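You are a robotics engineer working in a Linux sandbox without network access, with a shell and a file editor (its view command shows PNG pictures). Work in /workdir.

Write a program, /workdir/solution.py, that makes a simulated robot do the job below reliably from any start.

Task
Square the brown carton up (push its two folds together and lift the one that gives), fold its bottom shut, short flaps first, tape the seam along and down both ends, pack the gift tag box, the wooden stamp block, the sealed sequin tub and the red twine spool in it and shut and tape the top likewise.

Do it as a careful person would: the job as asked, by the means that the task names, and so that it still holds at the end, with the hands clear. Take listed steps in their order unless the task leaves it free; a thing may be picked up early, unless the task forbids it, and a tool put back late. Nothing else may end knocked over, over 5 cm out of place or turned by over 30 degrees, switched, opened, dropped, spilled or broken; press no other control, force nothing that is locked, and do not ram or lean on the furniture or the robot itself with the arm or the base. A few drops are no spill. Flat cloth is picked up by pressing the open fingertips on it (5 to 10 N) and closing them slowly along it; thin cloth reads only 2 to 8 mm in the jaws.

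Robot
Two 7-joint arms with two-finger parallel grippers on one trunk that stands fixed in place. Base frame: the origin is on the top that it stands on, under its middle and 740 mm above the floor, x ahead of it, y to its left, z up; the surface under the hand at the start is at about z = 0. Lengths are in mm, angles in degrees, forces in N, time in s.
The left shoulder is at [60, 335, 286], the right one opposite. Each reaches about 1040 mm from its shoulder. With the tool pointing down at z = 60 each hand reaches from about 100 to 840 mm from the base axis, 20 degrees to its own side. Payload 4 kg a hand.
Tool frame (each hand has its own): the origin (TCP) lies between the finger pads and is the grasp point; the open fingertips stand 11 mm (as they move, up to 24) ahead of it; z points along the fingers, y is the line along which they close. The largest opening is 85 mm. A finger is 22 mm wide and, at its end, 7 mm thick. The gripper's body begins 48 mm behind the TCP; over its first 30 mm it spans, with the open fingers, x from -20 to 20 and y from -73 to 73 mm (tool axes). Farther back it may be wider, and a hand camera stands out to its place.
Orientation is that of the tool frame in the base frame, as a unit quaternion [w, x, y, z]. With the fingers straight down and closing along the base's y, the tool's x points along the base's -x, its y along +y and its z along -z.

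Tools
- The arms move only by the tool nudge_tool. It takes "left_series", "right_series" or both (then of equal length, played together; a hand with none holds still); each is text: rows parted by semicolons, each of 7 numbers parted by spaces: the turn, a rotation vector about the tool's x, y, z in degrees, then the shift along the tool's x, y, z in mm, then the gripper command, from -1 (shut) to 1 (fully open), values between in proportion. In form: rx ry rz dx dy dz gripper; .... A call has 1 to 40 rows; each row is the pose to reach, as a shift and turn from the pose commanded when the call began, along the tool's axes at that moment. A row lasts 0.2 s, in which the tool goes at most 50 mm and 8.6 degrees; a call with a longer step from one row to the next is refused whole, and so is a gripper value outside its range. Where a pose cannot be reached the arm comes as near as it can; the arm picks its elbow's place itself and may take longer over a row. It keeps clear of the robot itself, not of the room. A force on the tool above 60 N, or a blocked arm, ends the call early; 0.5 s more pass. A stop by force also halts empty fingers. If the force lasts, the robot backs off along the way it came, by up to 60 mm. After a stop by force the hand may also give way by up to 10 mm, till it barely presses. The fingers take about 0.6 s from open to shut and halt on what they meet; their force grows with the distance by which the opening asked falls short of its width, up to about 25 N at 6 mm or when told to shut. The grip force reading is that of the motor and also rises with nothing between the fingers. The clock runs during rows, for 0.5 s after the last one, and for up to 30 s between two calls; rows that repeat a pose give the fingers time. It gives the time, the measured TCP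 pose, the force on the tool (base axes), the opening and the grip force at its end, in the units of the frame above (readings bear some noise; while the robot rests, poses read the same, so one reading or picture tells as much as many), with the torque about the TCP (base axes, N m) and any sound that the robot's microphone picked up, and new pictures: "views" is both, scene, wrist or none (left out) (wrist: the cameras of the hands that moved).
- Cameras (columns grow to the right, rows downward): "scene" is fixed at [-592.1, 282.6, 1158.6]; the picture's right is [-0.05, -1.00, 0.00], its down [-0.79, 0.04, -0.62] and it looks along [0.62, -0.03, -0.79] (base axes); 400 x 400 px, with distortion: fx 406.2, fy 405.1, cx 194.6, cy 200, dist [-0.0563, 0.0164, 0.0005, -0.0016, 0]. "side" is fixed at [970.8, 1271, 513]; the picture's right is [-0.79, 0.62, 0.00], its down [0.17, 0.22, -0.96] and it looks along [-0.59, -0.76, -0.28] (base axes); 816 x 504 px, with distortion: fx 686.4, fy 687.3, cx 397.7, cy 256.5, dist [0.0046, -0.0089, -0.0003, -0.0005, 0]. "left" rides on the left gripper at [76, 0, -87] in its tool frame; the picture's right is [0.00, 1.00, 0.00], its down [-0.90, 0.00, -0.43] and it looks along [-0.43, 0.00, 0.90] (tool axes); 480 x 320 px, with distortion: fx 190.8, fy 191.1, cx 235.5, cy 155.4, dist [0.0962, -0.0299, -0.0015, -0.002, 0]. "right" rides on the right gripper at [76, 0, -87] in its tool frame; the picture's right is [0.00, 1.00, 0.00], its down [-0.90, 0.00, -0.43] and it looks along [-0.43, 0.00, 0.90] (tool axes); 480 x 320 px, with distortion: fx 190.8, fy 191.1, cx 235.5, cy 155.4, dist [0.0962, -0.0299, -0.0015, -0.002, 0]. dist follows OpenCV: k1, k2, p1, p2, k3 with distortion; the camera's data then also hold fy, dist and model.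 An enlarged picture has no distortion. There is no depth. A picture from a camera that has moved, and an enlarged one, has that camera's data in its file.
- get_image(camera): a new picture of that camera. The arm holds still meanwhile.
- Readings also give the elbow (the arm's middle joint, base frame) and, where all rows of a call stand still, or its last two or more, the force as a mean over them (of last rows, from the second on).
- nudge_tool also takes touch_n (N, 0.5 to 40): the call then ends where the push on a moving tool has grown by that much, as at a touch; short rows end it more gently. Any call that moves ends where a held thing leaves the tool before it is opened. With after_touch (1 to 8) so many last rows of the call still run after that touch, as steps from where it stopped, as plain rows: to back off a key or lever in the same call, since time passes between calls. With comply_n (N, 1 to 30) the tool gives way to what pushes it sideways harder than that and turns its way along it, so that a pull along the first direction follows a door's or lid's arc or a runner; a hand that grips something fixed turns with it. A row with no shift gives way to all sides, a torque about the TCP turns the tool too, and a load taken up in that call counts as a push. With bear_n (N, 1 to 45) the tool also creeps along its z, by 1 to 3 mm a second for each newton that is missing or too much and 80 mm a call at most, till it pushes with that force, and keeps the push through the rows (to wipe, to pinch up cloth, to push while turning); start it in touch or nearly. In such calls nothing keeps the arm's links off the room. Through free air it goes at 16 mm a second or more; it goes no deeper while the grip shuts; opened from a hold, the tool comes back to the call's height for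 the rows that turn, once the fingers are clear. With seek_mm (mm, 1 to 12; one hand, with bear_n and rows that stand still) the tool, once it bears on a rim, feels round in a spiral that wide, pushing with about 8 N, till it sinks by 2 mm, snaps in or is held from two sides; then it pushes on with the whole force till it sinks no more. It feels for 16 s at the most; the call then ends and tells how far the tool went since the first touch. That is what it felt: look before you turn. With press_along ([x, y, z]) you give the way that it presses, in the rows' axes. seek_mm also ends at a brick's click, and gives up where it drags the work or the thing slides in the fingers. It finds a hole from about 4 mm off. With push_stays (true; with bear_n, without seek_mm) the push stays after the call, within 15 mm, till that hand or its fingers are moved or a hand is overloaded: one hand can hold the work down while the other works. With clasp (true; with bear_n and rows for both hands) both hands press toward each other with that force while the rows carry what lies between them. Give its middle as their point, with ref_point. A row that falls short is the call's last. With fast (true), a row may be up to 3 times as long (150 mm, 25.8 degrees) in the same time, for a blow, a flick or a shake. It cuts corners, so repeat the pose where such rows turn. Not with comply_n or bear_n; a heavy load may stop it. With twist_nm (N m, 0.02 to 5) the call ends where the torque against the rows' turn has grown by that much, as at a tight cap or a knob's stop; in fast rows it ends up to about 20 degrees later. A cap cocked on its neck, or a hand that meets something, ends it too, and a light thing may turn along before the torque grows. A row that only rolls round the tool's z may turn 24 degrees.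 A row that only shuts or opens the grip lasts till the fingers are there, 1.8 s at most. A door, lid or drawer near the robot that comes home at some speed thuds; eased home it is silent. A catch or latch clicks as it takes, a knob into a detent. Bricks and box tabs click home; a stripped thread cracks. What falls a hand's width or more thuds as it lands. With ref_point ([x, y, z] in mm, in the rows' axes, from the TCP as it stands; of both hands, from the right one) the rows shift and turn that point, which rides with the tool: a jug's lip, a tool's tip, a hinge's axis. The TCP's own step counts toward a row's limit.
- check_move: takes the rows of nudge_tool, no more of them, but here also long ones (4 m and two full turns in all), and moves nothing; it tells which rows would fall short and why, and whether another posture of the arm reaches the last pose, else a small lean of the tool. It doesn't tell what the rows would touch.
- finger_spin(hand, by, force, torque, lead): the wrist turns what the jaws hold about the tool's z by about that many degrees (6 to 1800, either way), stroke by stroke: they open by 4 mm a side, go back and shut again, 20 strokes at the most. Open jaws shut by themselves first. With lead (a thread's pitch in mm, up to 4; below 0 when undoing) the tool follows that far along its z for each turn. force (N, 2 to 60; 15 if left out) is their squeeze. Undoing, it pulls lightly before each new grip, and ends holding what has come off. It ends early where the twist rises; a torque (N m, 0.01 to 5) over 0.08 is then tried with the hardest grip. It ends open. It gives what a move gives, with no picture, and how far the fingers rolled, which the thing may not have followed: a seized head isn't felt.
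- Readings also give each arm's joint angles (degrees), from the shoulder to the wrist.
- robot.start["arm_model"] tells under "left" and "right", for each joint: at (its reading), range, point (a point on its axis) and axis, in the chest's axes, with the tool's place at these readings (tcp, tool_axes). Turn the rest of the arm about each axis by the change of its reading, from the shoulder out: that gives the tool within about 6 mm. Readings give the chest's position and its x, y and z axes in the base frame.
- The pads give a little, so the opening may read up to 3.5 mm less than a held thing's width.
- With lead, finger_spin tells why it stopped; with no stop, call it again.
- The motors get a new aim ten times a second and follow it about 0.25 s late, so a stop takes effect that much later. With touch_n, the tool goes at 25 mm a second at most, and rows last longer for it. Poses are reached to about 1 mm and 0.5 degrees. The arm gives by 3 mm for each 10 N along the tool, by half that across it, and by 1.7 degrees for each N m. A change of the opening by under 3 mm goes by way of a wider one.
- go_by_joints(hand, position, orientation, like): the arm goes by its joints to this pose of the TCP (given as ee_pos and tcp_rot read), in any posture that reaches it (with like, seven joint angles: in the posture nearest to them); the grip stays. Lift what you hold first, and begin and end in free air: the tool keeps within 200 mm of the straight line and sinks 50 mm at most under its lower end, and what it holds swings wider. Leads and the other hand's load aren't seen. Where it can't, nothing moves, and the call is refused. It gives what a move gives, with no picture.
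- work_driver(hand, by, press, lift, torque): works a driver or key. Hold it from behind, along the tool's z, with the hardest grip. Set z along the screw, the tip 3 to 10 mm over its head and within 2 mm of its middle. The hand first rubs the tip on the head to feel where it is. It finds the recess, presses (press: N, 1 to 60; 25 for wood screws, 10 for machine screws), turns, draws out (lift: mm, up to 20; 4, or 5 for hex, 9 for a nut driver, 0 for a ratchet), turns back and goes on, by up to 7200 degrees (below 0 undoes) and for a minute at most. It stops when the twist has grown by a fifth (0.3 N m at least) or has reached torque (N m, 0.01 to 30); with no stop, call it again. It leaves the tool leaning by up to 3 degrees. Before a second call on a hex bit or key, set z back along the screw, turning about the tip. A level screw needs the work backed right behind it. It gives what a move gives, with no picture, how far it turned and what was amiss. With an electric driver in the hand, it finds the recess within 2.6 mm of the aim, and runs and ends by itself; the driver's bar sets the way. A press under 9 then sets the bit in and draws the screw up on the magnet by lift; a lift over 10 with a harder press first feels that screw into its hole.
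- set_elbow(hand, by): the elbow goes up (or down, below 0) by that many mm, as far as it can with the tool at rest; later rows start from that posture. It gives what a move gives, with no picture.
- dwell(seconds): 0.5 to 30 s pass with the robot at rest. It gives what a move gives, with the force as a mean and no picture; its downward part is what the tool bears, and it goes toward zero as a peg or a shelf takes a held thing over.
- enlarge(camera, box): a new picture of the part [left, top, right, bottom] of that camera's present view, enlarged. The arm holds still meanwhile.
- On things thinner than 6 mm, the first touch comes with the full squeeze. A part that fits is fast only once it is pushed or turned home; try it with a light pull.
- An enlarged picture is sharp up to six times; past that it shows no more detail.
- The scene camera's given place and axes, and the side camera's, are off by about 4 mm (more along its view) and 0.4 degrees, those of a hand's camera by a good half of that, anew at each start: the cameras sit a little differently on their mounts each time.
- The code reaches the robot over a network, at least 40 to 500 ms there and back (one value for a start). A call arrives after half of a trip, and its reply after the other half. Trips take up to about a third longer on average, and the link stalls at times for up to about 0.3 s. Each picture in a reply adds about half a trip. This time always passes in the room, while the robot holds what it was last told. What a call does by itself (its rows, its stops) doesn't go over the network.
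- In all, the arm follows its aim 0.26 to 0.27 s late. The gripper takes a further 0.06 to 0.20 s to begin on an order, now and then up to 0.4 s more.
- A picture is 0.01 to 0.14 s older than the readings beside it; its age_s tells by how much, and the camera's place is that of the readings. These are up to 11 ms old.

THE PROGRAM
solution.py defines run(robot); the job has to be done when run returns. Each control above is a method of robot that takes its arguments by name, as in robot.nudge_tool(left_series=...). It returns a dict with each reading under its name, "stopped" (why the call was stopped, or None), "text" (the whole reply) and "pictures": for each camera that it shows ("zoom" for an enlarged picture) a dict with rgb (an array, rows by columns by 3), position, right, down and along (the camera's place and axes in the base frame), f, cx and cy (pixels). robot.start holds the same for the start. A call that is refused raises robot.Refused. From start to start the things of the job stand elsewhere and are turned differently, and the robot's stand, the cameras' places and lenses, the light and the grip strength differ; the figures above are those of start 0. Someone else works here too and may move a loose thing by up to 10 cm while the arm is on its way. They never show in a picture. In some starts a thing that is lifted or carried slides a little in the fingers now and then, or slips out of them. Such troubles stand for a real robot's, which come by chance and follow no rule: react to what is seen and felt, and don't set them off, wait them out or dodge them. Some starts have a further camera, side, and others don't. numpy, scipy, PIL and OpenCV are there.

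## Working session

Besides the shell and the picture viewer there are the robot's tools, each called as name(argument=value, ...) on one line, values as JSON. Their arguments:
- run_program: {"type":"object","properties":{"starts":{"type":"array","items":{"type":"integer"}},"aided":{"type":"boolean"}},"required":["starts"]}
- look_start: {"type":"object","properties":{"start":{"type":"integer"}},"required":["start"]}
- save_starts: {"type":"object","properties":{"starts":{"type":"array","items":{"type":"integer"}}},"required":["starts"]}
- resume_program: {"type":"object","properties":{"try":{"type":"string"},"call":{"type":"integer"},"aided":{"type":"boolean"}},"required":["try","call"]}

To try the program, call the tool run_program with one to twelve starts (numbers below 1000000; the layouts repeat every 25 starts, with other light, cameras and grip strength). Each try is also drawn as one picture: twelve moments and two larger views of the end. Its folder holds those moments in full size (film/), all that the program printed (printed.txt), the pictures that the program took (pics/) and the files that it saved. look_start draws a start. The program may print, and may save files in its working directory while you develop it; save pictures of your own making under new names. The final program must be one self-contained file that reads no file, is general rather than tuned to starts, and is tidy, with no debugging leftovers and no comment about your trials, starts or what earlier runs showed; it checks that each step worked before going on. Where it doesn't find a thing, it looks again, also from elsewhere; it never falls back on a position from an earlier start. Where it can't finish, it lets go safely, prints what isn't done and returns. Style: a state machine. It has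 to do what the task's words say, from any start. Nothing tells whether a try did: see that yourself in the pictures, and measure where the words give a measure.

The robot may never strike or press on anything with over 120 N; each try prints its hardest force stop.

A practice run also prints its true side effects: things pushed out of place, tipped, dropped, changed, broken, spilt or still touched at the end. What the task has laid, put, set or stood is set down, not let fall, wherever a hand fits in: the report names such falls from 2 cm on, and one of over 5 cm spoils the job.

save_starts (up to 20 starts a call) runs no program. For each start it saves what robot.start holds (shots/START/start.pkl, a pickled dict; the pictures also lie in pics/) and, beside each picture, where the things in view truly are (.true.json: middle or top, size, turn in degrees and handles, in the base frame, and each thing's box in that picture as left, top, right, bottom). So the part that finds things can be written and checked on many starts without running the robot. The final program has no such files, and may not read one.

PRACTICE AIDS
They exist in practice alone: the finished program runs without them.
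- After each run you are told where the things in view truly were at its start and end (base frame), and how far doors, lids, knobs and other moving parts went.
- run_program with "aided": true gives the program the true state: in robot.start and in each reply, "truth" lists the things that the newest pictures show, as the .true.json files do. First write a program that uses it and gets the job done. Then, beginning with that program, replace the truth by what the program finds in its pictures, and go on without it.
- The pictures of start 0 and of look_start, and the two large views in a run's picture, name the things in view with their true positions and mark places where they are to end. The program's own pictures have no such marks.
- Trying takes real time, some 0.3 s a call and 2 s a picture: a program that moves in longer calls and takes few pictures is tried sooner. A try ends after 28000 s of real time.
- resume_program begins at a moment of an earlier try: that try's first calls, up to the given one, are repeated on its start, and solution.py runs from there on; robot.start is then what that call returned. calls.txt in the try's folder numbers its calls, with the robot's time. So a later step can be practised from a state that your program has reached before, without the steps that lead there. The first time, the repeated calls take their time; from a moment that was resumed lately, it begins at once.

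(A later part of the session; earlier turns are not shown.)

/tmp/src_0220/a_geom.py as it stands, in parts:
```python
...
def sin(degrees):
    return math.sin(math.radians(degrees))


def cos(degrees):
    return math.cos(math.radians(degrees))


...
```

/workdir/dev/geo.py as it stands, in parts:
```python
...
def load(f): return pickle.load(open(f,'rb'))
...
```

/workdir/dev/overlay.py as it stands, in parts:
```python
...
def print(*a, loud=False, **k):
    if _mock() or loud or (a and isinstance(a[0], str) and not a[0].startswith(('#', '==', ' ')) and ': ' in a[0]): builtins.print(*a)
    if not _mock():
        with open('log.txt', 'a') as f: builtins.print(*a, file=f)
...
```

```bash
cd /workdir && cat dev/overlay.py dev/build.py dev/off.py dev/vis.py dev/sum.sh; for d in /tmp/src_*; do echo $d; grep -n -A6 "^def packing_poses" $d/f_moves.py; done
```

```text
# ================================================================ development overlay
import pickle, os, time
from PIL import Image
np.set_printoptions(precision=1, suppress=True, linewidth=170)
DEV = dict(n=0, truth={}, shots=0, job=None, t=0, fresh={}, entered=['setup'], rss=0)
import builtins
def print(*a, loud=False, **k):
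    if _mock() or loud or (a and isinstance(a[0], str) and not a[0].startswith(('#', '==', ' ')) and ': ' in a[0]): builtins.print(*a)
    if not _mock():
        with open('log.txt', 'a') as f: builtins.print(*a, file=f)
def uv(p): return vec((p[0]+p[1])/2**.5,(p[0]-p[1])/2**.5,p[2])
def _note(r):
    if r.get('truth'): DEV['fresh']={t['name']:t for t in r['truth']}; DEV['truth'].update(DEV['fresh'])
_call = Rig.call
def call(self, control, **k):
    DEV['n'] += 1
    r = _call(self, control, **k); _note(r); DEV['t'] = r.get('t', DEV['t'])
    if control == 'get_image' and not _mock():
        h = getattr(self, k['camera']); j = DEV['job']
        pickle.dump(dict(kind=DEV['entered'][-1], view=r['pictures'][h.name], truth=DEV['fresh'], all=DEV['truth'], hand=h.name, pose=h.measured, width=h.width, slips=list(h.eye.slips),
                         args={k: _code(v) for k, v in vars(j).items() if k not in ('rig', 'left', 'right')}), open('w%03d_%s.pkl' % (DEV['n'], DEV['entered'][-1]), 'wb'))
    if control in ('nudge_tool', 'go_by_joints', 'dwell', 'set_elbow') and VERBOSE:
        extra = ' | '.join(l for l in r['text'].split('\n') if l and not l.startswith(('t:', 'left_', 'right_', 'chest', 'pictures', 'left joints', 'right joints', 'hardest', 'stops so')))
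        extra = extra.replace('the force on the tool changed by as much as was asked', 'touch').split('; the commanded')[0] + (' heard' + extra.split('heard')[1] if 'heard' in extra and '; the commanded' in extra else '')
        for h in (self.left, self.right):
            if h.name + '_series' in k or k.get('hand') == h.name or control == 'dwell':
                print('#%d t%.0f %s %s' % (DEV['n'], DEV['t'], control[0], h.name[0]), uv(h.measured[0]), 'F', uv(h.force), 'w%.0f' % h.width, np.round(h.q).astype(int), 'oF %s' % uv(o.force) if norm((o := self.left if h is self.right else self.right).force) > 2.5 and o.name + '_series' not in k else '', extra[:200]); extra = ''
    return r
Rig.call = call
def _code(v):
    if isinstance(v, Spot): return ('spot', v.centre.tolist(), v.yaw)
    if isinstance(v, dict): return {k: _code(x) for k, x in v.items() if k != 'clearings'}
    if isinstance(v, list) and v and isinstance(v[0], Spot): return None
    if isinstance(v, Item): return ('item', v.name, v not in ITEMS)
    return v
def _decode(v):
    if isinstance(v, tuple) and v and isinstance(v[0], str) and v[0] == 'spot': return Spot(v[1], v[2])
    if isinstance(v, dict): return {k: _decode(x) for k, x in v.items()}
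    if isinstance(v, tuple) and v and isinstance(v[0], str) and v[0] == 'item': i = next(i for i in ITEMS if i.name == v[1]); return i.toppled() if v[2] else i
    return v
def brief():
    out = []
    for n, t in sorted(DEV['fresh'].items()):
        if 'now' in t:
            if abs(t['now']) > 1.5 and 'back wall' not in n and 'right wall' not in n: out.append('%s=%g' % (n.replace('brown carton ', '').replace(' flap', '').replace('bottom', 'B').replace('top', 'T'), t['now']))
        elif n == 'brown carton': out.append('carton %s yaw %d tilt %d' % (np.round(uv(t['centre'])).astype(int).tolist(), t['yaw'], t['tilt']))
    print('    truth:', ', '.join(out))
def snap(name, P=None, size=520, cam=None):
    job = DEV['job']; rig = job.rig
    if _mock(): return
    cams = DEV['cams']; cam = cam if cam in cams else 'side' if 'side' in cams else 'scene'; c = cams[cam]
    P = STATION.at(z=130) if P is None else P
    d = P - c['position']; z = d @ c['along']; u = vec(c['cx'] + c['f'] * (d @ c['right']) / z, c['cy'] + c['f'] * (d @ c['down']) / z)
    H, W = {'scene': (400, 400), 'side': (504, 816)}[cam]; r = min(size / 2 * c['f'] / z, H / 2); a = W / H
    u = np.clip(u, [r * a, r], [W - r * a, H - r])
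    p = rig.call('enlarge', camera=cam, box=[int(x) for x in (u[0] - r * a, u[1] - r, u[0] + r * a, u[1] + r)])['pictures']['zoom']
    Image.fromarray(p['rgb']).save('s%03d_%s.png' % (DEV['n'], name)); brief()
_enter = Job.enter
def enter(self, state):
    DEV['job'] = self
    memory = dict(state=state, n=DEV['n'], truth=DEV['truth'], job={k: _code(v) for k, v in vars(self).items() if k not in ('rig', 'left', 'right', 'floor')},
                  slips={h.name: h.eye.slips for h in (self.left, self.right)}, hands={h.name: (h.pose, h.opening, h.load, h.weight) for h in (self.left, self.right)})
    if not _mock(): pickle.dump(memory, open('mem%03d_%s.pkl' % (DEV['n'], state), 'wb'))
    print('== %s at call %d, t %.0f cpu %.0f' % (state, DEV['n'], DEV['t'], time.process_time()))
    DEV['rss'] = __import__('resource').getrusage(0).ru_maxrss // 1000
    DEV['entered'] = DEV.get('entered', []) + [state]
    if STOP and DEV['entered'].count(STOP[0]) >= STOP[1]:
        snap('end')
        return None
    if not _mock() and DEV['truth'] and state in ('tape', 'put_gun_down', 'stow') and (self.left.load is not None or self.right.weight):
        h = self.right if self.right.weight else self.left; self.rig.call('get_image', camera=h.name)
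        for n, t in DEV['fresh'].items():
            if 'gun' in n and 'handles' in t: print('    in hand', (vec(*t['handles'][0]) - h.measured[0]) @ h.measured[1], (vec(*t['centre']) - h.measured[0]) @ h.measured[1], 'planned', -self.hold[0] @ self.hold[1], (vec(91, 17, 1) - self.hold[0]) @ self.hold[1])
            elif state == 'stow' and n == self.to_pack()[0].name: print('    in hand', (vec(*t['centre']) - h.measured[0]) @ h.measured[1], t['tilt'])
    if state == 'recover':
        DEV['troubles'] = DEV.get('troubles', 0) + 1; snap('trouble')
        if DEV['troubles'] >= TRIES: return None
    return _enter(self, state)
Job.enter = enter
def _spot(name, turn=0):
    t = DEV['truth'][name]; return Spot(t['centre'], t['yaw'] + turn)
def _mock(): return DEV.get('mock', False)
def _diff(a, name, turn=0, period=360):
    if name not in DEV['fresh']: return ''
    t = DEV['truth'][name]; b = Spot(t['handles'][0], t['yaw']) if 'gun' in name or 'dispenser' in name else _spot(name, turn)
    return 'err %s' % np.r_[b.local(a.centre)[:2], wrap(a.yaw - b.yaw, period or 1)]
_look = Worker.look
def look(self, what, views, find):
    n = DEV['n']; found = r = _look(self, what, views, find); stance = None
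    if isinstance(r, tuple): r, stance = r
    if isinstance(stance, Item): print('    lies', stance.size); stance = None
    if isinstance(r, Match) and not _mock():
        e = ''
        if stance and 'brown carton' in DEV['fresh']:
            t = DEV['truth']['brown carton']; s = Spot(t['centre'], r.spot.yaw + wrap(t['yaw'] - r.spot.yaw, 180))
            s = s.moved(-75 * cos(DEV['truth'].get('brown carton left wall', {}).get('now', 90)), {'bottom up': -77, 'upright': 77}.get(stance, 0))
            e = 'err %s' % np.r_[s.local(r.spot.centre)[:2], wrap(r.spot.yaw - s.yaw)]
        elif what == 'carton': e = _diff(r.spot, 'brown carton', 180)
        elif what == 'tray': e = _diff(r.spot, 'order tray', 0, 180)
        elif what == 'leaflet': e = _diff(r.spot, 'carton leaflet', 180)
        elif what == 'tape gun': e = ''.join(_diff(r.spot, n) for n in DEV['fresh'] if 'gun' in n or 'dispenser' in n)
        elif what in DEV['fresh']: e = _diff(r.spot, what, 0, next(i for i in ITEMS if i.name == what).symmetry)
        print('    seen', what, stance or '', uv(r.spot.centre)[:2], 'yaw %.1f' % r.spot.yaw, r.shape if len(r.shape) else '', 'share %.2f n %d' % (r.share, r.count), e)
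        if what == 'carton': brief()
    return found
Worker.look = look
def run(robot):
    DEV['mock'] = type(robot).__name__ == 'Mock'
    if RESUME:
        start, memory = pickle.loads(bytes.fromhex(RESUME)); robot.start.setdefault('arm_model', start['arm_model'])
        DEV['cams'] = start['pictures']
    else:
        DEV['cams'] = robot.start['pictures']
        if not _mock(): pickle.dump(dict(arm_model=robot.start['arm_model'], pictures={k: {a: b for a, b in c.items() if a != 'rgb'} for k, c in robot.start['pictures'].items()}), open('start.pkl', 'wb'))
    _note(robot.start); job = DEV['job'] = Job(robot); state = 'survey'
    if RESUME:
        vars(job).update(_decode(memory['job'])); DEV['n'] = memory['n']; DEV['truth'] = memory['truth']; state = STATE or memory['state']
        for h in (job.left, job.right):
            h.pose, h.opening, h.load, h.weight = memory['hands'][h.name]; h.read(robot.start)
            if h.weight: job.hold = job.hold or GUN_GRIP; h.load = gun_in_hand(job.hold)
            h.eye.slips = memory.get('slips', {}).get(h.name, h.eye.slips)
        job.leaflet_goal = job.leaflet_goal or job.leaflet
        job.gun_home = job.gun_home or job.gun; job.lost = job.lost if 'lost' in memory['job'] else None
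        if job.gun_rest and job.gun_rest.near(job.gun_home, 1): job.gun_rest = None; job.handled = True
        if job.stance != 'flat' and 'square' not in job.done: job.done.insert(0, 'square')
        job.furnish()
    if 'SETUP' in globals(): state = SETUP(job) or state
    job.run(state)
    print('== over at call %d, t %.0f' % (DEV['n'], DEV['t']), DEV['entered'][-1], 'MB', DEV['rss'], 'cpu %.0f' % time.process_time(), loud=True)
#!/usr/bin/env python3
"""build.py [final] [truth] [quiet] [tries=N] [stop=state[:n]] [from=RUN:CALL] [extra=file]"""
import sys, glob, pickle, os, py_compile
os.chdir('/workdir'); A = dict((a.split('=') + [True])[:2] for a in sys.argv[1:])
text = ''.join(open(f).read() for f in sorted(glob.glob('src/[a-z]_*.py')))
if 'final' not in A:
    resume = ''
    if 'from' in A:
        run, call = A['from'].split(':'); d = glob.glob('runs/%s*' % run)[0]; m = sorted(glob.glob('%s/mem%03d_*.pkl' % (d, int(call))), key=os.path.getmtime)[-1]
        n = d.split('start')[1]; st = [f for f in sorted(glob.glob('runs/*_start%s/start.pkl' % n))][-1]
        resume = pickle.dumps((pickle.load(open(st, 'rb')), pickle.load(open(m, 'rb')))).hex(); print(m)
    stop = (A['stop'].split(':') + [1])[:2] if 'stop' in A else None
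    if stop: stop[1] = int(stop[1])
    text += '\nSTATE = %r' % A.get('state')
    text += '\nTRUTH, VERBOSE, TRIES, STOP = %r, %r, %d, %r\nRESUME = %r\n' % ('truth' in A, 'quiet' not in A, int(A.get('tries', 99)), stop, resume) + open('dev/overlay.py').read()
    if 'extra' in A: text += open(A['extra']).read()
else:
    text = ''.join(l for l in text.splitlines(True) if not l.rstrip().endswith('# dev'))
    hook = '    def enter(self, state):\n        return getattr(self, state)()\n\n'; assert hook in text
    text = text.replace(hook, '').replace('self.enter(state)', 'getattr(self, state)()').rstrip() + '\n'
open('solution.py', 'w').write(text); py_compile.compile('solution.py', doraise=True)
import sys, glob, json, pickle, time
for _f in sorted(glob.glob('/workdir/src/[a-z]_*.py')): exec(compile(open(_f).read(), _f, 'exec'))
np.set_printoptions(precision=1, suppress=True, linewidth=170)
def xy(u,v,z=0): return vec((u+v)/2**.5,(u-v)/2**.5,z)
def uv(p): return vec((p[0]+p[1])/2**.5,(p[0]-p[1])/2**.5,p[2])
def start(i): return pickle.load(open(f'/workdir/shots/{i}/start.pkl','rb'))
def things(i):
    T={}
    for f in glob.glob(f'/workdir/shots/{i}/pics/*.true.json'):
        for t in json.load(open(f))['things']: T[t['name']]=t
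    return T
class Mock:
    class Refused(Exception): pass
    def __init__(s, i):
        s.start=start(i); s.start['truth']=list(things(i).values()); s.ch={n:Chain(s.start,n) for n in('left','right')}
        s.q={n:vec(*s.start[n+'_joint angles']) for n in s.ch}; s.w={n:85. for n in s.ch}; s.t=0; s.mock=True; s.calls=0
    def reply(s,**k):
        r=dict(t=s.t,stopped=None,text='',pictures={}); r.update(k); s.calls+=1
        for n in s.ch:
            p,R,P,A=s.ch[n].forward(s.q[n]); x,y,z,w=Rotation.from_matrix(R[0]).as_quat()
            r.update({n+'_ee_pos':p[0].tolist(),n+'_tcp_rot':[w,x,y,z],n+'_contact_force':[0,0,0],n+'_ft_torque':[0,0,0],n+'_width':s.w[n],n+'_finger_force':0,n+'_joint angles':s.q[n].tolist()})
        return r
    def nudge_tool(s,**k):
        text=''
        for n in s.ch:
            if n+'_series' in k:
                p0,R0=[x[0] for x in s.ch[n].forward(s.q[n])[:2]]; rows=k[n+'_series'].split(';')
                for row in rows:
                    v=np.array(row.split(),float)
                    q,ok=s.ch[n].follow((p0+R0@v[3:6],R0@Rotation.from_rotvec(np.radians(v[:3])).as_matrix()),s.q[n],14); s.q[n]=q[0]; s.w[n]=(v[6]+1)*42.5
                    if not ok[0] or s.ch[n].slack(q)[0]<-3: text='short by 20 mm and 0 degrees '+n+str(np.round(q[0]))
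        s.t+=.2*len(rows)+.7
        if text: print(text)
        return s.reply(text=text)
    def go_by_joints(s,hand,position,orientation,like=None):
        w,x,y,z=orientation; s.q[hand]=s.ch[hand].follow((vec(*position),Rotation.from_quat([x,y,z,w]).as_matrix()),vec(*like),12)[0][0]; s.t+=2
        return s.reply()
    def set_elbow(s,hand,by):
        ch=s.ch[hand]; p,R,P,A=ch.forward(s.q[hand]); pose=(p[0],R[0]); z=P[0,3,2]+by
        for _ in range(60):
            _,_,P,A=ch.forward(s.q[hand]); J=np.c_[np.cross(A[0],pose[0]-P[0])/300,A[0]].T; n=np.linalg.svd(J)[2][-1]*2
            c=[ch.follow(pose,s.q[hand]+k*n,3)[0][0] for k in (1,-1,0)]; s.q[hand]=min(c,key=lambda q:abs(ch.forward(q)[2][0,3,2]-z)+1e3*(ch.slack(q)<0))
        return s.reply()
    def dwell(s,seconds): s.t+=seconds; return s.reply()
    def get_image(s,camera): return s.reply(pictures={camera:s.start['pictures'][camera]})
    def enlarge(s,camera,box): return s.reply(pictures={'zoom':s.start['pictures'][camera]})
def true_bench(T,i=0): return Spot((-58,460),90) if T['order tray']['centre'][1]<300 else Spot(xy(860,-260),45).moved(*{5:(-50,48),7:(-50,0),22:(-45,60)}.get(i%25,(0,0)))
def mock_rig(i):
    rig=Rig(Mock(i)); T=things(i); t=T['carton leaflet']
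    rig.scenery={'room':room_solids(true_bench(T)),'leaflet':leaflet_solids(Spot(t['centre'],t['yaw']+180))}
    return rig
def why(rig,hand,poses,ignoring=(),shape=None,like=None,later=()):
    r=rig.rate(hand,poses,ignoring,shape,like,later)
    if not r: return 'none'
    q,room=max(r,key=lambda x:x[1]); q0=q; ch=hand.chain; obs=rig.obstacles(hand,('bench',*ignoring))+list(later); worst=(1e9,)
    if shape is None: shape=hand.shape(max((p[2] for p in poses if len(p)>2),default=None))
    tr=track(poses)
    for k,p in enumerate(tr):
        q,_=ch.follow(p,q,5); G=ch.gaps(q,shape,obs)[:,0]; o,b=np.unravel_index(G.argmin(),G.shape)
        worst=min(worst,(G.min(),([x.name for x in obs]+['own'])[o]+' ball %d step %d/%d'%(b,k,len(tr))))
        j=np.minimum(q-ch.limits[:,0],ch.limits[:,1]-q)[0]*[1,1,1,4,1,1,1]; worst=min(worst,(j.min()*2.5,'joint %d step %d/%d'%(j.argmin()+1,k,len(tr))))
    return '%.0f %s %s'%(room,worst[1],np.round(q0).astype(int))
def load_mem(run,call):
    d=glob.glob('/workdir/runs/%s*'%run)[0]; m=pickle.load(open(sorted(glob.glob(d+'/mem%03d_*.pkl'%call))[-1],'rb')); i=int(d.split('start')[1])%25
    def dec(v):
        if isinstance(v,tuple) and v and isinstance(v[0],str) and v[0]=='spot': return Spot(v[1],v[2])
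        if isinstance(v,dict): return {k:dec(x) for k,x in v.items()}
        return v
    job=Job(Mock(i)); vars(job).update(dec(m['job'])); job.furnish(); return job,m
def setq(job,l=None,r=None):
    for h,q in ((job.left,l),(job.right,r)):
        if q is not None: job.rig.robot.q[h.name]=vec(*q)
    job.rig.call('dwell',seconds=1)
    for h in (job.left,job.right): h.pose=h.measured
def nearest(job,h,n=4):
    obs=job.rig.obstacles(h); G=h.chain.gaps(h.q,h.shape(),obs)[:,0]
    return sorted((round(g.min()),([o.name for o in obs]+['own'])[k],int(g.argmin())) for k,g in enumerate(G))[:n]
def lastq(run,call):
    q={}
    for l in open(glob.glob('/workdir/runs/%s/log.txt'%run)[0]):
        m=re.match(r'#(\d+) t\d+ . ([lr]) .* w\d+ \[([^\]]*)\]',l)
        if m and int(m[1])<=call: q[m[2]]=vec(*map(float,m[3].split()))
    return q.get('l'),q.get('r')
exec(open('/workdir/dev/off.py').read())
from PIL import Image, ImageDraw
def views(kind, pat='0[4-9]*'):
    out=[]
    for f in sorted(glob.glob('/workdir/runs/%s/v*_%s.pkl'%(pat,kind))):
        v=pickle.load(open(f,'rb')); v['file']=f; v['tag']=f.split('/')[-2].replace('_start','s')+':'+f.split('/')[-1][1:4]
        v['args']={k:(Spot(x[1],x[2]) if isinstance(x,tuple) and x[0]=='spot' else x) for k,x in v['args'].items()}; out.append(v)
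    return out
def sheet(ims,tags=None,cols=4,scale=1,out='/workdir/dev/m.png'):
    ims=[Image.fromarray(np.uint8(np.clip(i,0,255))).convert('RGB') for i in ims]
    if scale!=1: ims=[i.resize((int(i.width*scale),int(i.height*scale)),Image.LANCZOS) for i in ims]
    w=max(i.width for i in ims); h=max(i.height for i in ims); W=Image.new('RGB',(w*min(cols,len(ims)),h*-(-len(ims)//cols)))
    for k,i in enumerate(ims):
        W.paste(i,(k%cols*w,k//cols*h))
        if tags: d=ImageDraw.Draw(W); d.rectangle((k%cols*w,k//cols*h,k%cols*w+6*len(tags[k])+4,k//cols*h+12),fill='black'); d.text((k%cols*w+2,k//cols*h),tags[k],fill='yellow')
    W.save(out)
import warnings; warnings.simplefilter('ignore')
def sp(t,turn=0): return Spot(t['centre'],t['yaw']+turn)
def draw(s,parts,spot,im=None,c=(0,0,255)):
    im=np.ascontiguousarray(np.clip(s.rgb*170,0,255).astype(np.uint8)) if im is None else im
    if spot is not None:
        o=Outline(s,parts,spot,4)
        for x,y in np.round(s.pixels(o.points(parts,spot))).astype(int):
            if 0<=x<im.shape[1] and 0<=y<im.shape[0]: im[y,x:x+2]=c
    return im
def err(a,b,period=360): return np.r_[b.local(a.centre)[:2],wrap(a.yaw-b.yaw,period)]
def report(name,R):
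    ok=[r for r in R if r[1] is not None]; E=np.array([r[2] for r in ok])
    print(name,'found %d/%d'%(len(ok),len(R)),'mean',np.median(E,0),'p90',np.percentile(abs(E),90,axis=0),'max',abs(E).max(0),'share p10/50',np.percentile([r[1].share*100 for r in ok],[10,50]).round(),'doubt p90',np.percentile([r[1].doubt[:3] for r in ok],90,axis=0))
    print('   missing',[r[0] for r in R if r[1] is None][:14]); print('   off',[(r[0],r[2].round().astype(int).tolist(),round(r[1].share,2)) for r in ok if abs(r[2][:2]).max()>7 or abs(r[2][2])>5][:10])
rng=np.random.default_rng(0)
def jitter(s,mm,deg): return s.moved(*rng.uniform(-mm,mm,2)*.7,rng.uniform(-deg,deg))
CAM=np.array([(0,1,0),(-cos(25.5),0,-sin(25.5)),(-sin(25.5),0,cos(25.5))]).T
def eye_sight(view):
    s=Sight(view); R=s.axes@CAM.T; return Eye().sight(view,(s.position-R@HAND_CAMERA,R),85)
def true_carton(v):
    t=v['all']['brown carton']; guess=v['args']['guess']; s=Spot(t['centre'], guess.yaw + wrap(t['yaw'] - guess.yaw, 180))
    return s.moved(-75*cos(v['all'].get('brown carton left wall', {}).get('now', 90)), {'bottom up': -77, 'upright': 77}.get(v['args']['stance'], 0))
def flaps(v):
    w='bottom' if v['args']['stance'] in('bottom up',) else 'top'
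    return [v['all'].get('brown carton %s %s flap'%(n,w),{}).get('now',0) for n in ('left','right','front','back')]
def wviews(pat,kind='*'):
    out=[]
    for f in sorted(glob.glob('/workdir/runs/%s/w*_%s.pkl'%(pat,kind))):
        v=pickle.load(open(f,'rb')); v['file']=f; v['tag']=f.split('/')[-2].replace('_start','s')+':'+f.split('/')[-1][1:4]
        def dec(x): return Spot(x[1],x[2]) if isinstance(x,tuple) and x and isinstance(x[0],str) and x[0]=='spot' else {k:dec(y) for k,y in x.items()} if isinstance(x,dict) else x
        v['args']=dec(v['args']); e=Eye(); e.slips=list(v['slips']); v['s']=e.sight(v['view'],v['pose'],v['width']); out.append(v)
    return out
def true_gun(v): t=v['all']['teal tape gun']; return Spot(t['handles'][0],t['yaw'])
#!/bin/bash
# sum.sh run : the log without moves
for r in "$@"; do grep -v '^#' /workdir/runs/$r/log.txt | grep -v 'truth:' | sed 's/  */ /g; s/\[ /[/g; s/ \]/]/g; s/ at call /@/; s/, t [0-9]* cpu [0-9]*//; s/^ seen//; s/share //; s/== review@[0-9]*//; s/'"'"'rip'"'"', /r/g' | tr '\n' ' ' | sed 's/== /\n/g' | cut -c1-${W:-330}; echo; done
/tmp/src_0220
120:def packing_poses(carton, item, place):
121-    """The hand's way with an item: over the carton, down its middle, over that place along it and down on it."""
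122-    bottom = FLOOR + item.support
123-    stops = (.6, OPEN_END + LID + 30), (.6, 80), (1, bottom + 20), (1, bottom)
124-    return [item.grip(carton.moved(place * share, turn=180 * (place > 0)), base) for share, base in stops]
125-
126-
/tmp/src_067
122:def packing_poses(carton, item):
123-    """The hand's way with an item: over the carton, down its middle, over the item's place and down on it."""
124-    bottom = FLOOR + item.support
125-    stops = (.6, OPEN_END + LID + 30), (.6, 80), (1, bottom + 20), (1, bottom)
126-    return [item.grip(carton.moved(item.place * share, turn=180 * (item.place > 0)), base) for share, base in stops]
127-
128-
/tmp/src_1530
/tmp/src_1600
/tmp/src_2150
124:def packing_poses(carton, item):
125-    """The hand's way with an item: over the carton, down its middle, over the item's place and down on it."""
126-    bottom = FLOOR + item.support
127-    stops = (.6, OPEN_END + LID + 30), (.6, 80), (1, bottom + 20), (1, bottom)
128-    return [item.grip(carton.moved(item.place * share, turn=180 * (item.place > 0)), base) for share, base in stops]
129-
130-
/tmp/src_old
125:def packing_poses(carton, item):
126-    """The hand's way with an item: over the carton, down its middle, over the item's place and down on it."""
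127-    orientation = leaning(carton.x * np.sign(item.lean), abs(item.lean))
128-    rest = FLOOR + item.support + item.hold
129-    heights = OPEN_END + LID + item.hold + 30, 80 + item.hold, rest + 20, rest
130-    places = item.place * .6, item.place * .6, item.place, item.place
131-    return [(carton.at(x, 0, z), orientation) for x, z in zip(places, heights)]
```

```bash
cd /workdir && for r in runs/07[01]_* runs/080_*; do echo -n "${r#runs/}: "; grep -h "^set " $r/log.txt 2>/dev/null | awk '{printf "%s%.0f ", ($2=="False"?"F":""), $NF}'; echo; done; grep -n -A22 "def stow" /tmp/src_067/g_job.py
```

```text
070_start100: -1 -1 -0 -1 
070_start101: 
070_start102: 1 1 1 -2 
070_start103: 1 -1 0 0 
070_start107: -1 1 -1 0 
070_start108: -2 -2 -0 0 
070_start109: 0 1 1 -2 
070_start110: -1 -1 0 -1 
070_start112: -1 -1 -1 -1 
070_start113: 
070_start122: 
070_start123: -1 -3 0 0 
071_start101: -1 2 -1 -1 
071_start108: -1 -0 0 -0 
071_start113: -1 -0 -1 -1 
071_start114: -1 3 1 2 
071_start115: 0 1 1 -1 
071_start116: -0 0 1 1 
071_start117: -1 3 0 0 
071_start118: 
071_start119: 1 -1 -1 1 
071_start120: 2 -1 1 -1 
071_start121: -2 -0 -2 -0 
071_start122: -1 -1 0 -0 
080_start125: -0 -1 1 -0 
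080_start127: -1 -0 -1 -1 
080_start128: -3 -1 -0 0 
080_start129: 12 -1 -1 27 
080_start130: 10 -0 0 -1 
080_start131: 2 -1 0 0 
080_start132: 0 -2 -0 1 
080_start133: 8 -2 1 -0 
080_start136: -1 3 -3 -2 
080_start142: 1 -1 1 27 
080_start143: 24 -1 -0 -1 
080_start148: 
828:    def stow(self):
829-        """Sets the thing that the left hand holds down in the carton."""
830-        rig, hand, item = self.rig, self.left, self.to_pack()[0]
831-        over, inside, near, down = packing_poses(self.carton, item)
832-        self.reach(hand, [over, inside, near, down], ignoring=('carton',), shape=hand_balls(item.size[1]))
833-        if rig.go(hand, inside, near, touch_n=6):
834-            rig.go(hand, over, mm=25)
835-            self.look_at_carton()
836-            return 'stow'
837-        touched = rig.go(hand, shifted(down, UP * -14), touch_n=4)
838-        print('set', touched, hand.measured[0][2] - down[0][2])
839-        if not touched or abs(hand.width - item.size[1]) > 6:
840-            raise Trouble(f'the {item.name} does not come to stand')
841-        hand.load = None
842-        rig.grip(hand, item.size[1] + 12)
843-        rig.go(hand, shifted(hand.pose, UP * 45), inside, over, mm=25)
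844-        self.done.append(item.name)
845-        return 'review'
846-
847-    def return_gun(self):
848-        """The right hand takes the tape gun home if it is not there."""
849-        if not self.gun.near(self.gun_home, 30, 15):
850-            hand = self.right if norm(self.gun_home.centre - self.left.chain.base) > 680 else self.left
```

```bash
cd /workdir && awk '/== pick at call 247/,/== fold_short at call 314/' runs/080_start142/log.txt | cut -c1-200 | grep -v "^#.* g l\|truth" | head -120
```

```text
== pick at call 247, t 610 cpu 90
#248 t614 n l [ 816.2 -154.4  196.3] F [-0.9 -0.5  0.3] w85 [ -57   40  -30   75   20   70 -125]  
    seen gift tag box  [ 811.5 -166.6] yaw -37.4  share 1.00 n 64 err [-0.5 -0.9 -0.4]
#250 t620 n l [ 811.3 -181.4  145.8] F [ 0.   0.7 -0.8] w70 [ -73   45  -38   82   13   58 -104]  
#252 t625 n l [ 809.9 -178.6   88.8] F [0.1 0.  0.7] w70 [ -73   49  -36   86   16   50 -105]  
#253 t628 n l [ 810.  -181.5   36.2] F [-0.4  0.4  0.4] w70 [ -72   54  -35   88   18   44 -105]  
#254 t630 n l [ 810.1 -181.6   36.7] F [0.6 0.1 0.6] w53 [ -72   54  -35   88   18   44 -105]  
width 52.9
#255 t632 n l [ 809.4 -182.6  146.3] F [ 0.3 -0.3 -1.8] w53 [ -74   45  -38   83   13   58 -104]  
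== stow at call 255, t 632 cpu 99
    in hand [-10.7  -0.2  18.6] 0
#257 t642 n l [454.5  31.2 238.1] F [ 0.   0.3 -1.5] w53 [ -47   37 -110  128   54   83   40]  
#258 t643 n l [434.7  28.8 240.6] F [-0.8  0.2 -1.9] w53 [ -46   41 -113  125   50   86   50]  
#259 t651 n l [454.8  29.7  61.5] F [ 0.1 -0.2 -0.4] w53 [-28  55 -77 142  83  70  25]  
#260 t653 n l [453.5  28.7  39.7] F [-0.9  0.5  0.9] w53 [-25  58 -73 143  88  70  21]  stopped in row 1 (left hand): touch
set True 0.7000000000000028
#261 t654 n l [454.5  29.1  39.7] F [ 0.4 -0.4 -0.9] w66 [-25  58 -73 143  88  70  21]  
#262 t657 n l [434.8  30.5 238.1] F [ 0.4 -0.1  0.9] w66 [ -47   39 -111  125   50   84   52]  
== review at call 262, t 657 cpu 100
#263 t658 n l [421.   26.  391.1] F [0.2 0.1 0.4] w85 [ -56   39 -124   96   33  105   70]  
    seen carton upright [419.5  28.5] yaw 45.2 [1.  1.  1.9 1.9] share 0.88 n 107 err [-2.9 -0.9  0.2]
== pick at call 265, t 660 cpu 101
#266 t665 n l [ 653.4 -199.1  191.1] F [0.5 0.6 0.1] w85 [ -94   60 -100  108   59   89  119]  
    seen wooden stamp block  [ 638.8 -196.7] yaw -44.1  share 0.98 n 41 err [ 0.5 -1.1 -0.1]
#268 t675 n l [ 639.1 -198.   140. ] F [ 0.  -0.4  0.6] w68 [-100   61  -99  129   76   75  102]  
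#270 t678 n l [ 637.  -195.8   80.4] F [ 0.  -0.1  0. ] w68 [-96  66 -90 134  88  72  94]  
#271 t680 n l [ 635.8 -194.8   29.1] F [ 0.   0.1 -0.1] w68 [-93  73 -82 136  99  72  88]  
#272 t682 n l [ 636.3 -194.7   29.3] F [-0.6 -0.4  0.1] w52 [-93  72 -82 136  99  72  88]  
width 52.0
#273 t684 n l [ 638.4 -196.8  138.3] F [-0.1 -0.1 -0.7] w52 [-99  60 -98 129  76  74 102]  
== stow at call 273, t 684 cpu 112
    in hand [-0.1 -0.3 13.8] 0
#275 t688 n l [454.1  30.1 232.7] F [-0.1  0.3 -0.4] w52 [ -56   29 -104  125   46   72   66]  
#276 t694 n l [478.5  28.4  87.6] F [ 1.8  0.1 -1. ] w52 [-32  40 -69 138  76  54  42]  
#277 t696 n l [477.1  27.9  64.3] F [-0.2  0.4  0.9] w52 [-28  43 -64 140  82  53  35]  stopped in row 1 (left hand): touch
set True -0.7000000000000028
#278 t698 n l [478.1  28.5  64.2] F [ 0.1 -0.3 -0.3] w64 [-28  43 -64 140  82  53  35]  
#279 t700 n l [454.5  27.7 232.5] F [0.1 0.  0.2] w64 [ -58   27 -103  125   45   69   69]  
== review at call 279, t 700 cpu 113
#280 t702 n l [420.2  24.6 391. ] F [-0.3 -0.3 -1.2] w84 [ -66   32 -120   97   28   99   81]  
    seen carton upright [419.5  28.6] yaw 45.3 [1.  1.  1.9 1.9] share 0.89 n 109 err [-2.9 -1.   0.3]
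== pick at call 282, t 703 cpu 114
#283 t707 n l [ 665.7 -109.5  216.6] F [-0.5 -0.1  0.1] w84 [-81  54 -95 101  54  87 114]  
    seen sealed sequin tub  [ 650.7 -106. ] yaw -38.0  share 0.82 n 28 err [ 0.7 -0.6 -0. ]
#285 t724 n l [ 651.9 -103.4  149.9] F [ 0.6  0.3 -0.9] w60 [-59  41 -38  91  15  74 -34]  
#288 t726 n l [ 649.3 -105.5   96.7] F [ 0.8 -0.1 -0.5] w60 [-60  47 -39  95  20  68 -37]  
#289 t729 n l [ 652.5 -104.4   44. ] F [-0.2 -0.2  0. ] w60 [-59  52 -37  96  23  61 -38]  
#290 t731 n l [ 652.4 -104.2   44. ] F [-0.5 -0.2  0.6] w44 [-59  52 -37  96  23  61 -38]  
width 43.5
#291 t732 n l [ 652.9 -108.1  150.7] F [ 0.7  0.1 -1. ] w44 [-62  43 -42  91  18  76 -36]  
== stow at call 291, t 732 cpu 126
    in hand [ 5.5  0.  14.7] 1
#293 t736 n l [365.3  28.6 247.8] F [ 0.3  1.1 -0.2] w44 [-52  10 -61 117  -8  70 -51]  
#294 t744 n l [341.7  28.6  64.2] F [-0.1  0.9  1. ] w44 [-25  36 -42 136  11  28 -69]  
#295 t746 n l [340.5  29.7  47.1] F [ 0.3 -0.6  0.9] w44 [-22  38 -38 136  12  24 -69]  stopped in row 1 (left hand): touch
set True 1.1000000000000014
#296 t747 n l [340.5  29.6  47.1] F [ 0.4  0.1 -0.4] w56 [-22  38 -38 136  12  24 -69]  
#297 t750 n l [368.2  31.2 247.9] F [ 0.1 -0.1 -0.5] w56 [-49  11 -59 116  -8  70 -52]  
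== review at call 297, t 750 cpu 126
#298 t752 n l [418.3  29.  393. ] F [1.3 0.2 0. ] w85 [-58 -12 -53  96 -10  92 -40]  
    seen carton upright [422.   27.6] yaw 45.3 [0.4 0.9 1.7 1.8] share 0.89 n 110 err [-0.4  0.   0.3]
== pick at call 299, t 752 cpu 128
#300 t756 n l [ 720.3 -153.2  223.3] F [0.3 0.4 0.3] w85 [-66  28 -39  93  19  66 -22]  
    seen red twine spool  [ 731.  -149.4] yaw -40.3  share 0.65 n 43 err [ 0.1 -2.  -0.3]
#302 t758 n l [ 730.2 -148.1  159.8] F [0.5 0.8 0.5] w61 [-61  40 -34  85  19  71 -26]  
#304 t759 n l [ 730.4 -150.5  103.8] F [ 0.1  0.6 -0.5] w61 [-60  44 -32  89  22  64 -28]  
#305 t762 n l [ 730.4 -149.9   47.1] F [-0.8 -0.4 -0.7] w61 [-59  49 -30  92  24  55 -29]  
#306 t764 n l [ 730.4 -149.9   47.1] F [ 0.1 -0.1 -0.5] w45 [-59  49 -30  92  24  55 -29]  
width 44.7
#307 t766 n l [ 729.7 -147.1  156.7] F [ 0.1 -0.4 -0.9] w45 [-61  40 -34  86  20  70 -27]  
== stow at call 307, t 766 cpu 129
    in hand [ 0.9 -0.  12.7] 0
#309 t769 n l [403.9  27.6 253.7] F [0.4 0.8 0.6] w45 [-44   4 -51 116  -5  68 -50]  
#310 t777 n l [393.5  31.9  78.7] F [-0.8 -0.7  1.7] w45 [-22  28 -39 134  18  29 -75]  stopped in row 5 (left hand): touch
set True 26.700000000000003
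#311 t778 n l [394.3  32.   77.6] F [-1.   0.  -0.6] w57 [-22  29 -38 134  18  29 -74]  
#312 t781 n l [402.8  25.9 252.1] F [-0.4  0.1 -0.6] w57 [-45   3 -51 117  -6  68 -49]  
== review at call 312, t 781 cpu 129
#313 t782 n l [420.6  25.6 392.8] F [-0.7 -0.6  0.2] w85 [-51 -11 -48  96  -8  91 -43]  
    seen carton upright [422.2  27.3] yaw 45.1 [0.5 0.9 1.8 1.8] share 0.89 n 109 err [-0.2  0.3  0.1]
== fold_short at call 314, t 782 cpu 131
```

```bash
cd /workdir && for s in 129 130 133 143 132; do echo "--- $s"; awk '/== stow/{n++} n==1{print} /== review/{if(n==1) exit}' runs/080_start$s/log.txt | cut -c1-170; grep "seen carton upright" runs/080_start$s/log.txt | head -3; done; for r in runs/07[01]_*; do echo -n "$(grep -c '== stow' $r/log.txt) "; done
```

```text
--- 129
== stow at call 286, t 728 cpu 134
    in hand [-11.1  -0.6  21.8] 3
#288 t732 n l [433.1  30.2 238.2] F [ 0.1  0.1 -1.9] w53 [ -56   27 -106  125   43   71   66]  
#289 t734 g l [432.3  29.6 240. ] F [ 0.1 -0.2 -1.1] w53 [ -44   43 -114  125   51   89   48]  
#290 t742 n l [452.1  30.4  58.7] F [ 0.4 -0.1 -0.9] w53 [-27  58 -80 142  84  73  24]  
#291 t743 n l [451.6  30.5  51.4] F [ 0.5  0.2 -0.1] w53 [-26  59 -78 142  85  73  23]  stopped in row 1 (left hand): touch
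set True 12.399999999999999
#292 t744 n l [451.6  30.5  51.4] F [-0.2 -0.1  0.2] w66 [-26  59 -78 142  85  73  23]  
#293 t747 n l [432.7  29.7 240.8] F [ 0.6  0.2 -1. ] w66 [ -46   42 -113  125   50   87   50]  
== review at call 293, t 747 cpu 135
    seen carton upright [417.4  29.7] yaw 44.4 [0.4 0.8 0.2 1.9] share 0.86 n 130 err [-4.2 -0.1  0.4]
    seen carton upright [418.4  31. ] yaw 44.6 [0.6 0.6 1.4 1.3] share 0.93 n 112 err [-3.9 -0.7  0.6]
    seen carton upright [418.6  31.1] yaw 44.7 [0.6 0.6 1.4 1.4] share 0.91 n 110 err [-3.7 -0.7  0.7]
--- 130
== stow at call 382, t 942 cpu 180
    in hand [-10.    0.7  18.7] 1
#384 t952 n l [430.4  74.2 242.4] F [ 0.4 -0.1 -0.3] w53 [-41  14 -78 116  28  64  50]  
#385 t954 g l [430.1  74.8 243.7] F [-0.6  0.5  0. ] w53 [ -40   37 -100  116   47   82   25]  
#386 t956 n l [435.9  29.3 240.1] F [-0.6  0.   0.1] w53 [ -44   44 -114  125   51   89   48]  
#387 t964 n l [453.9  29.1  58.7] F [-0.4  0.8 -1.3] w53 [-28  58 -80 142  84  73  25]  
#388 t965 n l [454.4  29.3  49.1] F [-0.8  0.4  0.3] w53 [-27  60 -78 142  86  73  23]  stopped in row 1 (left hand): touch
set True 10.100000000000001
#389 t967 n l [454.3  29.2  49.1] F [-1.1  0.8  0.6] w66 [-27  60 -78 142  86  73  23]  
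#390 t969 n l [434.7  29.6 241.4] F [0.5 0.4 0.8] w66 [ -45   42 -113  125   50   87   50]  
== review at call 390, t 969 cpu 182
    seen carton upright [420.1  29.4] yaw 45.0 [0.4 0.6 0.4 2.1] share 0.90 n 138 err [ 0.3 -1.7  0. ]
    seen carton upright [420.1  29.5] yaw 45.0 [0.7 0.6 1.8 1.8] share 0.89 n 110 err [ 0.2 -1.9 -0. ]
    seen carton upright [420.   29.5] yaw 45.1 [0.7 0.6 1.8 1.8] share 0.89 n 109 err [ 0.2 -1.8  0.1]
--- 133
== stow at call 313, t 758 cpu 161
    in hand [-9.  -0.  19.1] 0
#315 t762 n l [438.4  28.1 243.5] F [-0.1 -1.1 -1.6] w53 [ -59   26 -106  124   42   71   69]  
#316 t764 g l [438.3  26.7 240.2] F [ 0.1 -0.3 -0.2] w53 [ -45   44 -114  125   52   90   48]  
#317 t772 n l [459.2  24.9  58.8] F [ 0.6 -0.6 -0.7] w53 [-30  59 -81 142  84  74  25]  
#318 t773 n l [458.4  26.1  47. ] F [ 0.1  0.1 -0.9] w53 [-28  61 -78 143  87  74  23]  stopped in row 1 (left hand): touch
set True 8.0
#319 t775 n l [458.4  26.1  46.9] F [-0.4  0.8  0.3] w66 [-28  61 -78 143  87  74  23]  
#320 t777 n l [438.6  25.5 239.6] F [ 0.3 -0.1 -0.6] w66 [ -46   42 -113  125   51   88   50]  
== review at call 320, t 777 cpu 162
    seen carton upright [423.5  26.1] yaw 45.0 [0.5 0.6 0.4 1.8] share 0.89 n 134 err [0.5 1.5 1. ]
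    seen carton upright [422.3  25.8] yaw 44.8 [0.8 0.5 1.4 1.4] share 0.93 n 112 err [-0.7  1.9  0.8]
    seen carton upright [422.2  25.8] yaw 44.9 [0.6 0.5 1.5 1.5] share 0.93 n 113 err [-0.9  1.8  0.9]
--- 143
== stow at call 261, t 649 cpu 102
    in hand [-11.2   0.1  19.2] 0
#263 t660 n l [436.6  27.2 239.7] F [ 0.6 -0.6 -0.8] w53 [ -51   36 -110  125   48   80   56]  
#264 t661 g l [436.   27.9 239.8] F [1.1 0.5 0.4] w53 [ -44   44 -114  125   52   89   48]  
#265 t670 n l [455.9  29.5  62.7] F [0.2 0.5 1.2] w53 [-28  58 -81 142  83  74  26]  stopped in row 5 (left hand): touch
set True 23.700000000000003
#266 t671 n l [456.   29.6  61.6] F [-0.4 -0.2  0. ] w66 [-28  58 -81 142  83  74  26]  
#267 t674 n l [435.9  26.3 237.7] F [ 0.9  0.2 -0.2] w66 [ -46   43 -113  126   51   87   50]  
== review at call 267, t 674 cpu 104
    seen carton upright [420.9  27.9] yaw 44.5 [0.5 0.9 0.5 2.4] share 0.92 n 141 err [-0.1 -0.3 -0.5]
    seen carton upright [421.6  28.2] yaw 44.7 [0.7 0.6 1.9 1.9] share 0.87 n 107 err [-0.1  0.2 -0.3]
    seen carton upright [421.7  28.1] yaw 44.7 [0.9 0.7 1.9 1.9] share 0.87 n 107 err [-0.   0.3 -0.3]
--- 132
== stow at call 281, t 755 cpu 151
    in hand [-11.4  -0.7  20. ] 1
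#283 t759 n l [434.2  29.  240. ] F [ 0.3 -0.3 -0.5] w53 [ -56   28 -107  125   44   73   65]  
#284 t761 g l [434.2  28.6 239.9] F [ 0.2  1.2 -0.2] w53 [ -44   44 -114  125   51   89   48]  
#285 t769 n l [455.4  30.1  59.9] F [-0.1  0.  -0.8] w53 [-28  58 -80 142  83  73  26]  
#286 t771 n l [454.5  28.4  39. ] F [-0.4  1.2  0.4] w53 [-26  61 -76 143  88  73  22]  stopped in row 1 (left hand): touch
set True 0.0
#287 t773 n l [454.7  28.4  38.9] F [ 0.8  0.1 -0.6] w67 [-26  61 -76 143  88  73  22]  
#288 t776 n l [432.4  27.9 238.5] F [0.  0.4 0.1] w67 [ -45   42 -113  126   51   87   50]  
== review at call 288, t 776 cpu 152
    seen carton upright [419.1  28.5] yaw 44.4 [ 0.8  1.  -0.1  2.8] share 0.89 n 134 err [-2.2  0.5  0.4]
    seen carton upright [417.6  28.5] yaw 44.5 [1.1 1.1 1.7 1.7] share 0.92 n 111 err [-3.8  0.4  0.5]
    seen carton upright [417.6  28.7] yaw 44.6 [1.1 1.1 1.7 1.7] share 0.91 n 110 err [-3.7  0.2  0.6]
4 0 4 4 4 4 4 4 4 0 0 4 4 4 4 4 4 4 4 0 4 4 4 4 
```

```bash
cd /workdir && grep -n -B2 -A22 "^HAND_BALLS\|^def hand_balls" src/b_arm.py | head -70; grep -n "^ITEMS" -A5 /tmp/src_067/d_things.py; python3 - <<'E'
import pickle,glob
for s in (129,130,133,143,142):
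    f=sorted(glob.glob(f'/workdir/runs/080_start{s}/mem*_fold_short.pkl'))[1]
    m=pickle.load(open(f,'rb')); T=m['truth']
    print(s,f.split('/')[-1])
    import numpy as np
    c=np.array(m['job']['carton'][1]); y=np.radians(m['job']['carton'][2]); X=np.array([np.cos(y),np.sin(y),0]); Y=np.array([-np.sin(y),np.cos(y),0])
    for n in ('gift tag box','wooden stamp block','sealed sequin tub','red twine spool'):
        t=T[n]; d=np.array(t['centre'])-c; print('   ',n,round(d@X,1),round(d@Y,1),round(t['centre'][2],1),'yaw',t['yaw'],'tilt',t['tilt'], t.get('size'))
E
```

```text
12-WRIST = 15                              # from this ball on, the pose of the tool decides where they are
13-# Balls that wrap a hand without its fingers: x, y, z in the tool frame, radius.
14:HAND_BALLS = vec([0, 0, -140, 42], [0, 0, -100, 40], [0, 0, -70, 24], [76, 0, -92, 24], [45, 0, -110, 18],
15-                 [-42, 0, -100, 22], [58, 30, -160, 22], [58, -30, -160, 22])
16-HAND_CAMERA = vec(76, 0, -87)
17-OPEN, SHUT = 85.0, 0.0
18-EMPTY = 8                               # fingers that shut further than this have lost their load
19-GIVE = vec(.65, .65, .3)                # how far a hand that points down gives, in mm for each N
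20-TRUNK = [Rod([-12, 0, 110], [-159, 0, 729], 24, 'mast'), Rod([-159, 0, 760], [-120, 0, 870], 75, 'head'),
21-         Block(vec(-15, 0, 105), vec(92, 28, 20), np.eye(3), 'bracket'), Rod([0, 0, 0], [0, 0, 50], 48, 'foot')]
22-
23-
24-def tip_reach(opening):
25-    """How far the fingertips stand ahead of the TCP."""
26-    return 24 - 13 * (opening / OPEN) ** 2
27-
28-
29:def hand_balls(opening):
30-    half, tip = opening / 2, tip_reach(opening)
31-    finger = [(half + 4, tip - 9, 9), (half + 6, tip - 28, 12), (half * .7 + 20, tip - 55, 20),
32-              (half * .4 + 28, -80, 22)]
33-    return np.r_[HAND_BALLS, [[0, side * y, z, radius] for side in (1, -1) for y, z, radius in finger]]
34-
35-
36-def hand_room(pose, opening, solids):
37-    """The gap between the hand at that pose and the nearest of the solids."""
38-    balls = hand_balls(opening)
39-    centres = pose[0] + balls[:, :3] @ pose[1].T
40-    return min(((solid.distance(centres) - balls[:, 3]).min() for solid in solids), default=math.inf)
41-
42-
43-def fingertips_at(point, orientation, opening=SHUT, normal=None):
44-    """The pose with the middle of the fingertips at point, or with their edge on the plane through it."""
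45-    position = point - orientation[:, 2] * tip_reach(opening)
46-    if normal is not None:
47-        across = np.abs(normal @ orientation)
48-        position = position + normal * (across[0] * 11 + across[1] * (opening / 2 + 7))
49-    return position, orientation, opening
50-
51-
55:ITEMS = [Item('gift tag box', (110, 54, 32), 'teal', False, 50, 0, 15, (15, 31)),
56-         Item('wooden stamp block', (52, 52, 24), 'wood', False, 58, 32, 15, (0, 25)),
57-         Item('sealed sequin tub', (44, 44, 50), 'pink', True, -82, 0, 21, (0, 38)),
58-         Item('red twine spool', (45, 45, 60), 'red', True, -32, 0, 10, (0, 44))]
59-
60-STEPS = {'square': 'squaring the carton up', 'bottom': 'shutting and taping its bottom',
129 mem348_fold_short.pkl
    gift tag box 46.2 -0.7 23.0 yaw -136.0 tilt 0 [110.0, 54.0, 32.0]
    wooden stamp block 56.1 -0.6 51.0 yaw 135.0 tilt 0 [52.0, 52.0, 24.0]
    sealed sequin tub -88.2 -2.1 32.0 yaw -105.0 tilt 0 [44.0, 44.0, 50.0]
    red twine spool -40.8 0.5 55.0 yaw 45.0 tilt 30 [45.0, 45.0, 60.0]
130 mem449_fold_short.pkl
    gift tag box 47.2 -0.6 23.0 yaw 45.0 tilt 0 [110.0, 54.0, 32.0]
    wooden stamp block 57.8 -1.3 51.0 yaw -135.0 tilt 0 [52.0, 52.0, 24.0]
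    sealed sequin tub -83.7 -1.8 32.0 yaw -45.0 tilt 0 [44.0, 44.0, 50.0]
    red twine spool -31.3 -0.2 37.0 yaw 135.0 tilt 9 [45.0, 45.0, 60.0]
133 mem376_fold_short.pkl
    gift tag box 47.4 1.2 23.0 yaw 45.0 tilt 0 [110.0, 54.0, 32.0]
    wooden stamp block 55.1 0.6 51.0 yaw 134.0 tilt 0 [52.0, 52.0, 24.0]
    sealed sequin tub -83.5 0.0 32.0 yaw 127.0 tilt 0 [44.0, 44.0, 50.0]
    red twine spool -37.5 -0.5 37.0 yaw -48.0 tilt 0 [45.0, 45.0, 60.0]
143 mem321_fold_short.pkl
    gift tag box 47.3 -0.8 23.0 yaw -136.0 tilt 0 [110.0, 54.0, 32.0]
    wooden stamp block 57.9 -1.5 51.0 yaw 135.0 tilt 0 [52.0, 52.0, 24.0]
    sealed sequin tub -82.8 -0.0 32.0 yaw 141.0 tilt 0 [44.0, 44.0, 50.0]
    red twine spool -30.5 0.2 37.0 yaw -46.0 tilt 5 [45.0, 45.0, 60.0]
142 mem314_fold_short.pkl
    gift tag box 47.4 -1.1 23.0 yaw 45.0 tilt 0 [110.0, 54.0, 32.0]
    wooden stamp block 60.1 -1.1 51.0 yaw -45.0 tilt 0 [52.0, 52.0, 24.0]
    sealed sequin tub -88.4 -0.8 32.0 yaw -46.0 tilt 0 [44.0, 44.0, 50.0]
    red twine spool -38.9 -5.2 54.0 yaw 136.0 tilt 33 [45.0, 45.0, 60.0]
```

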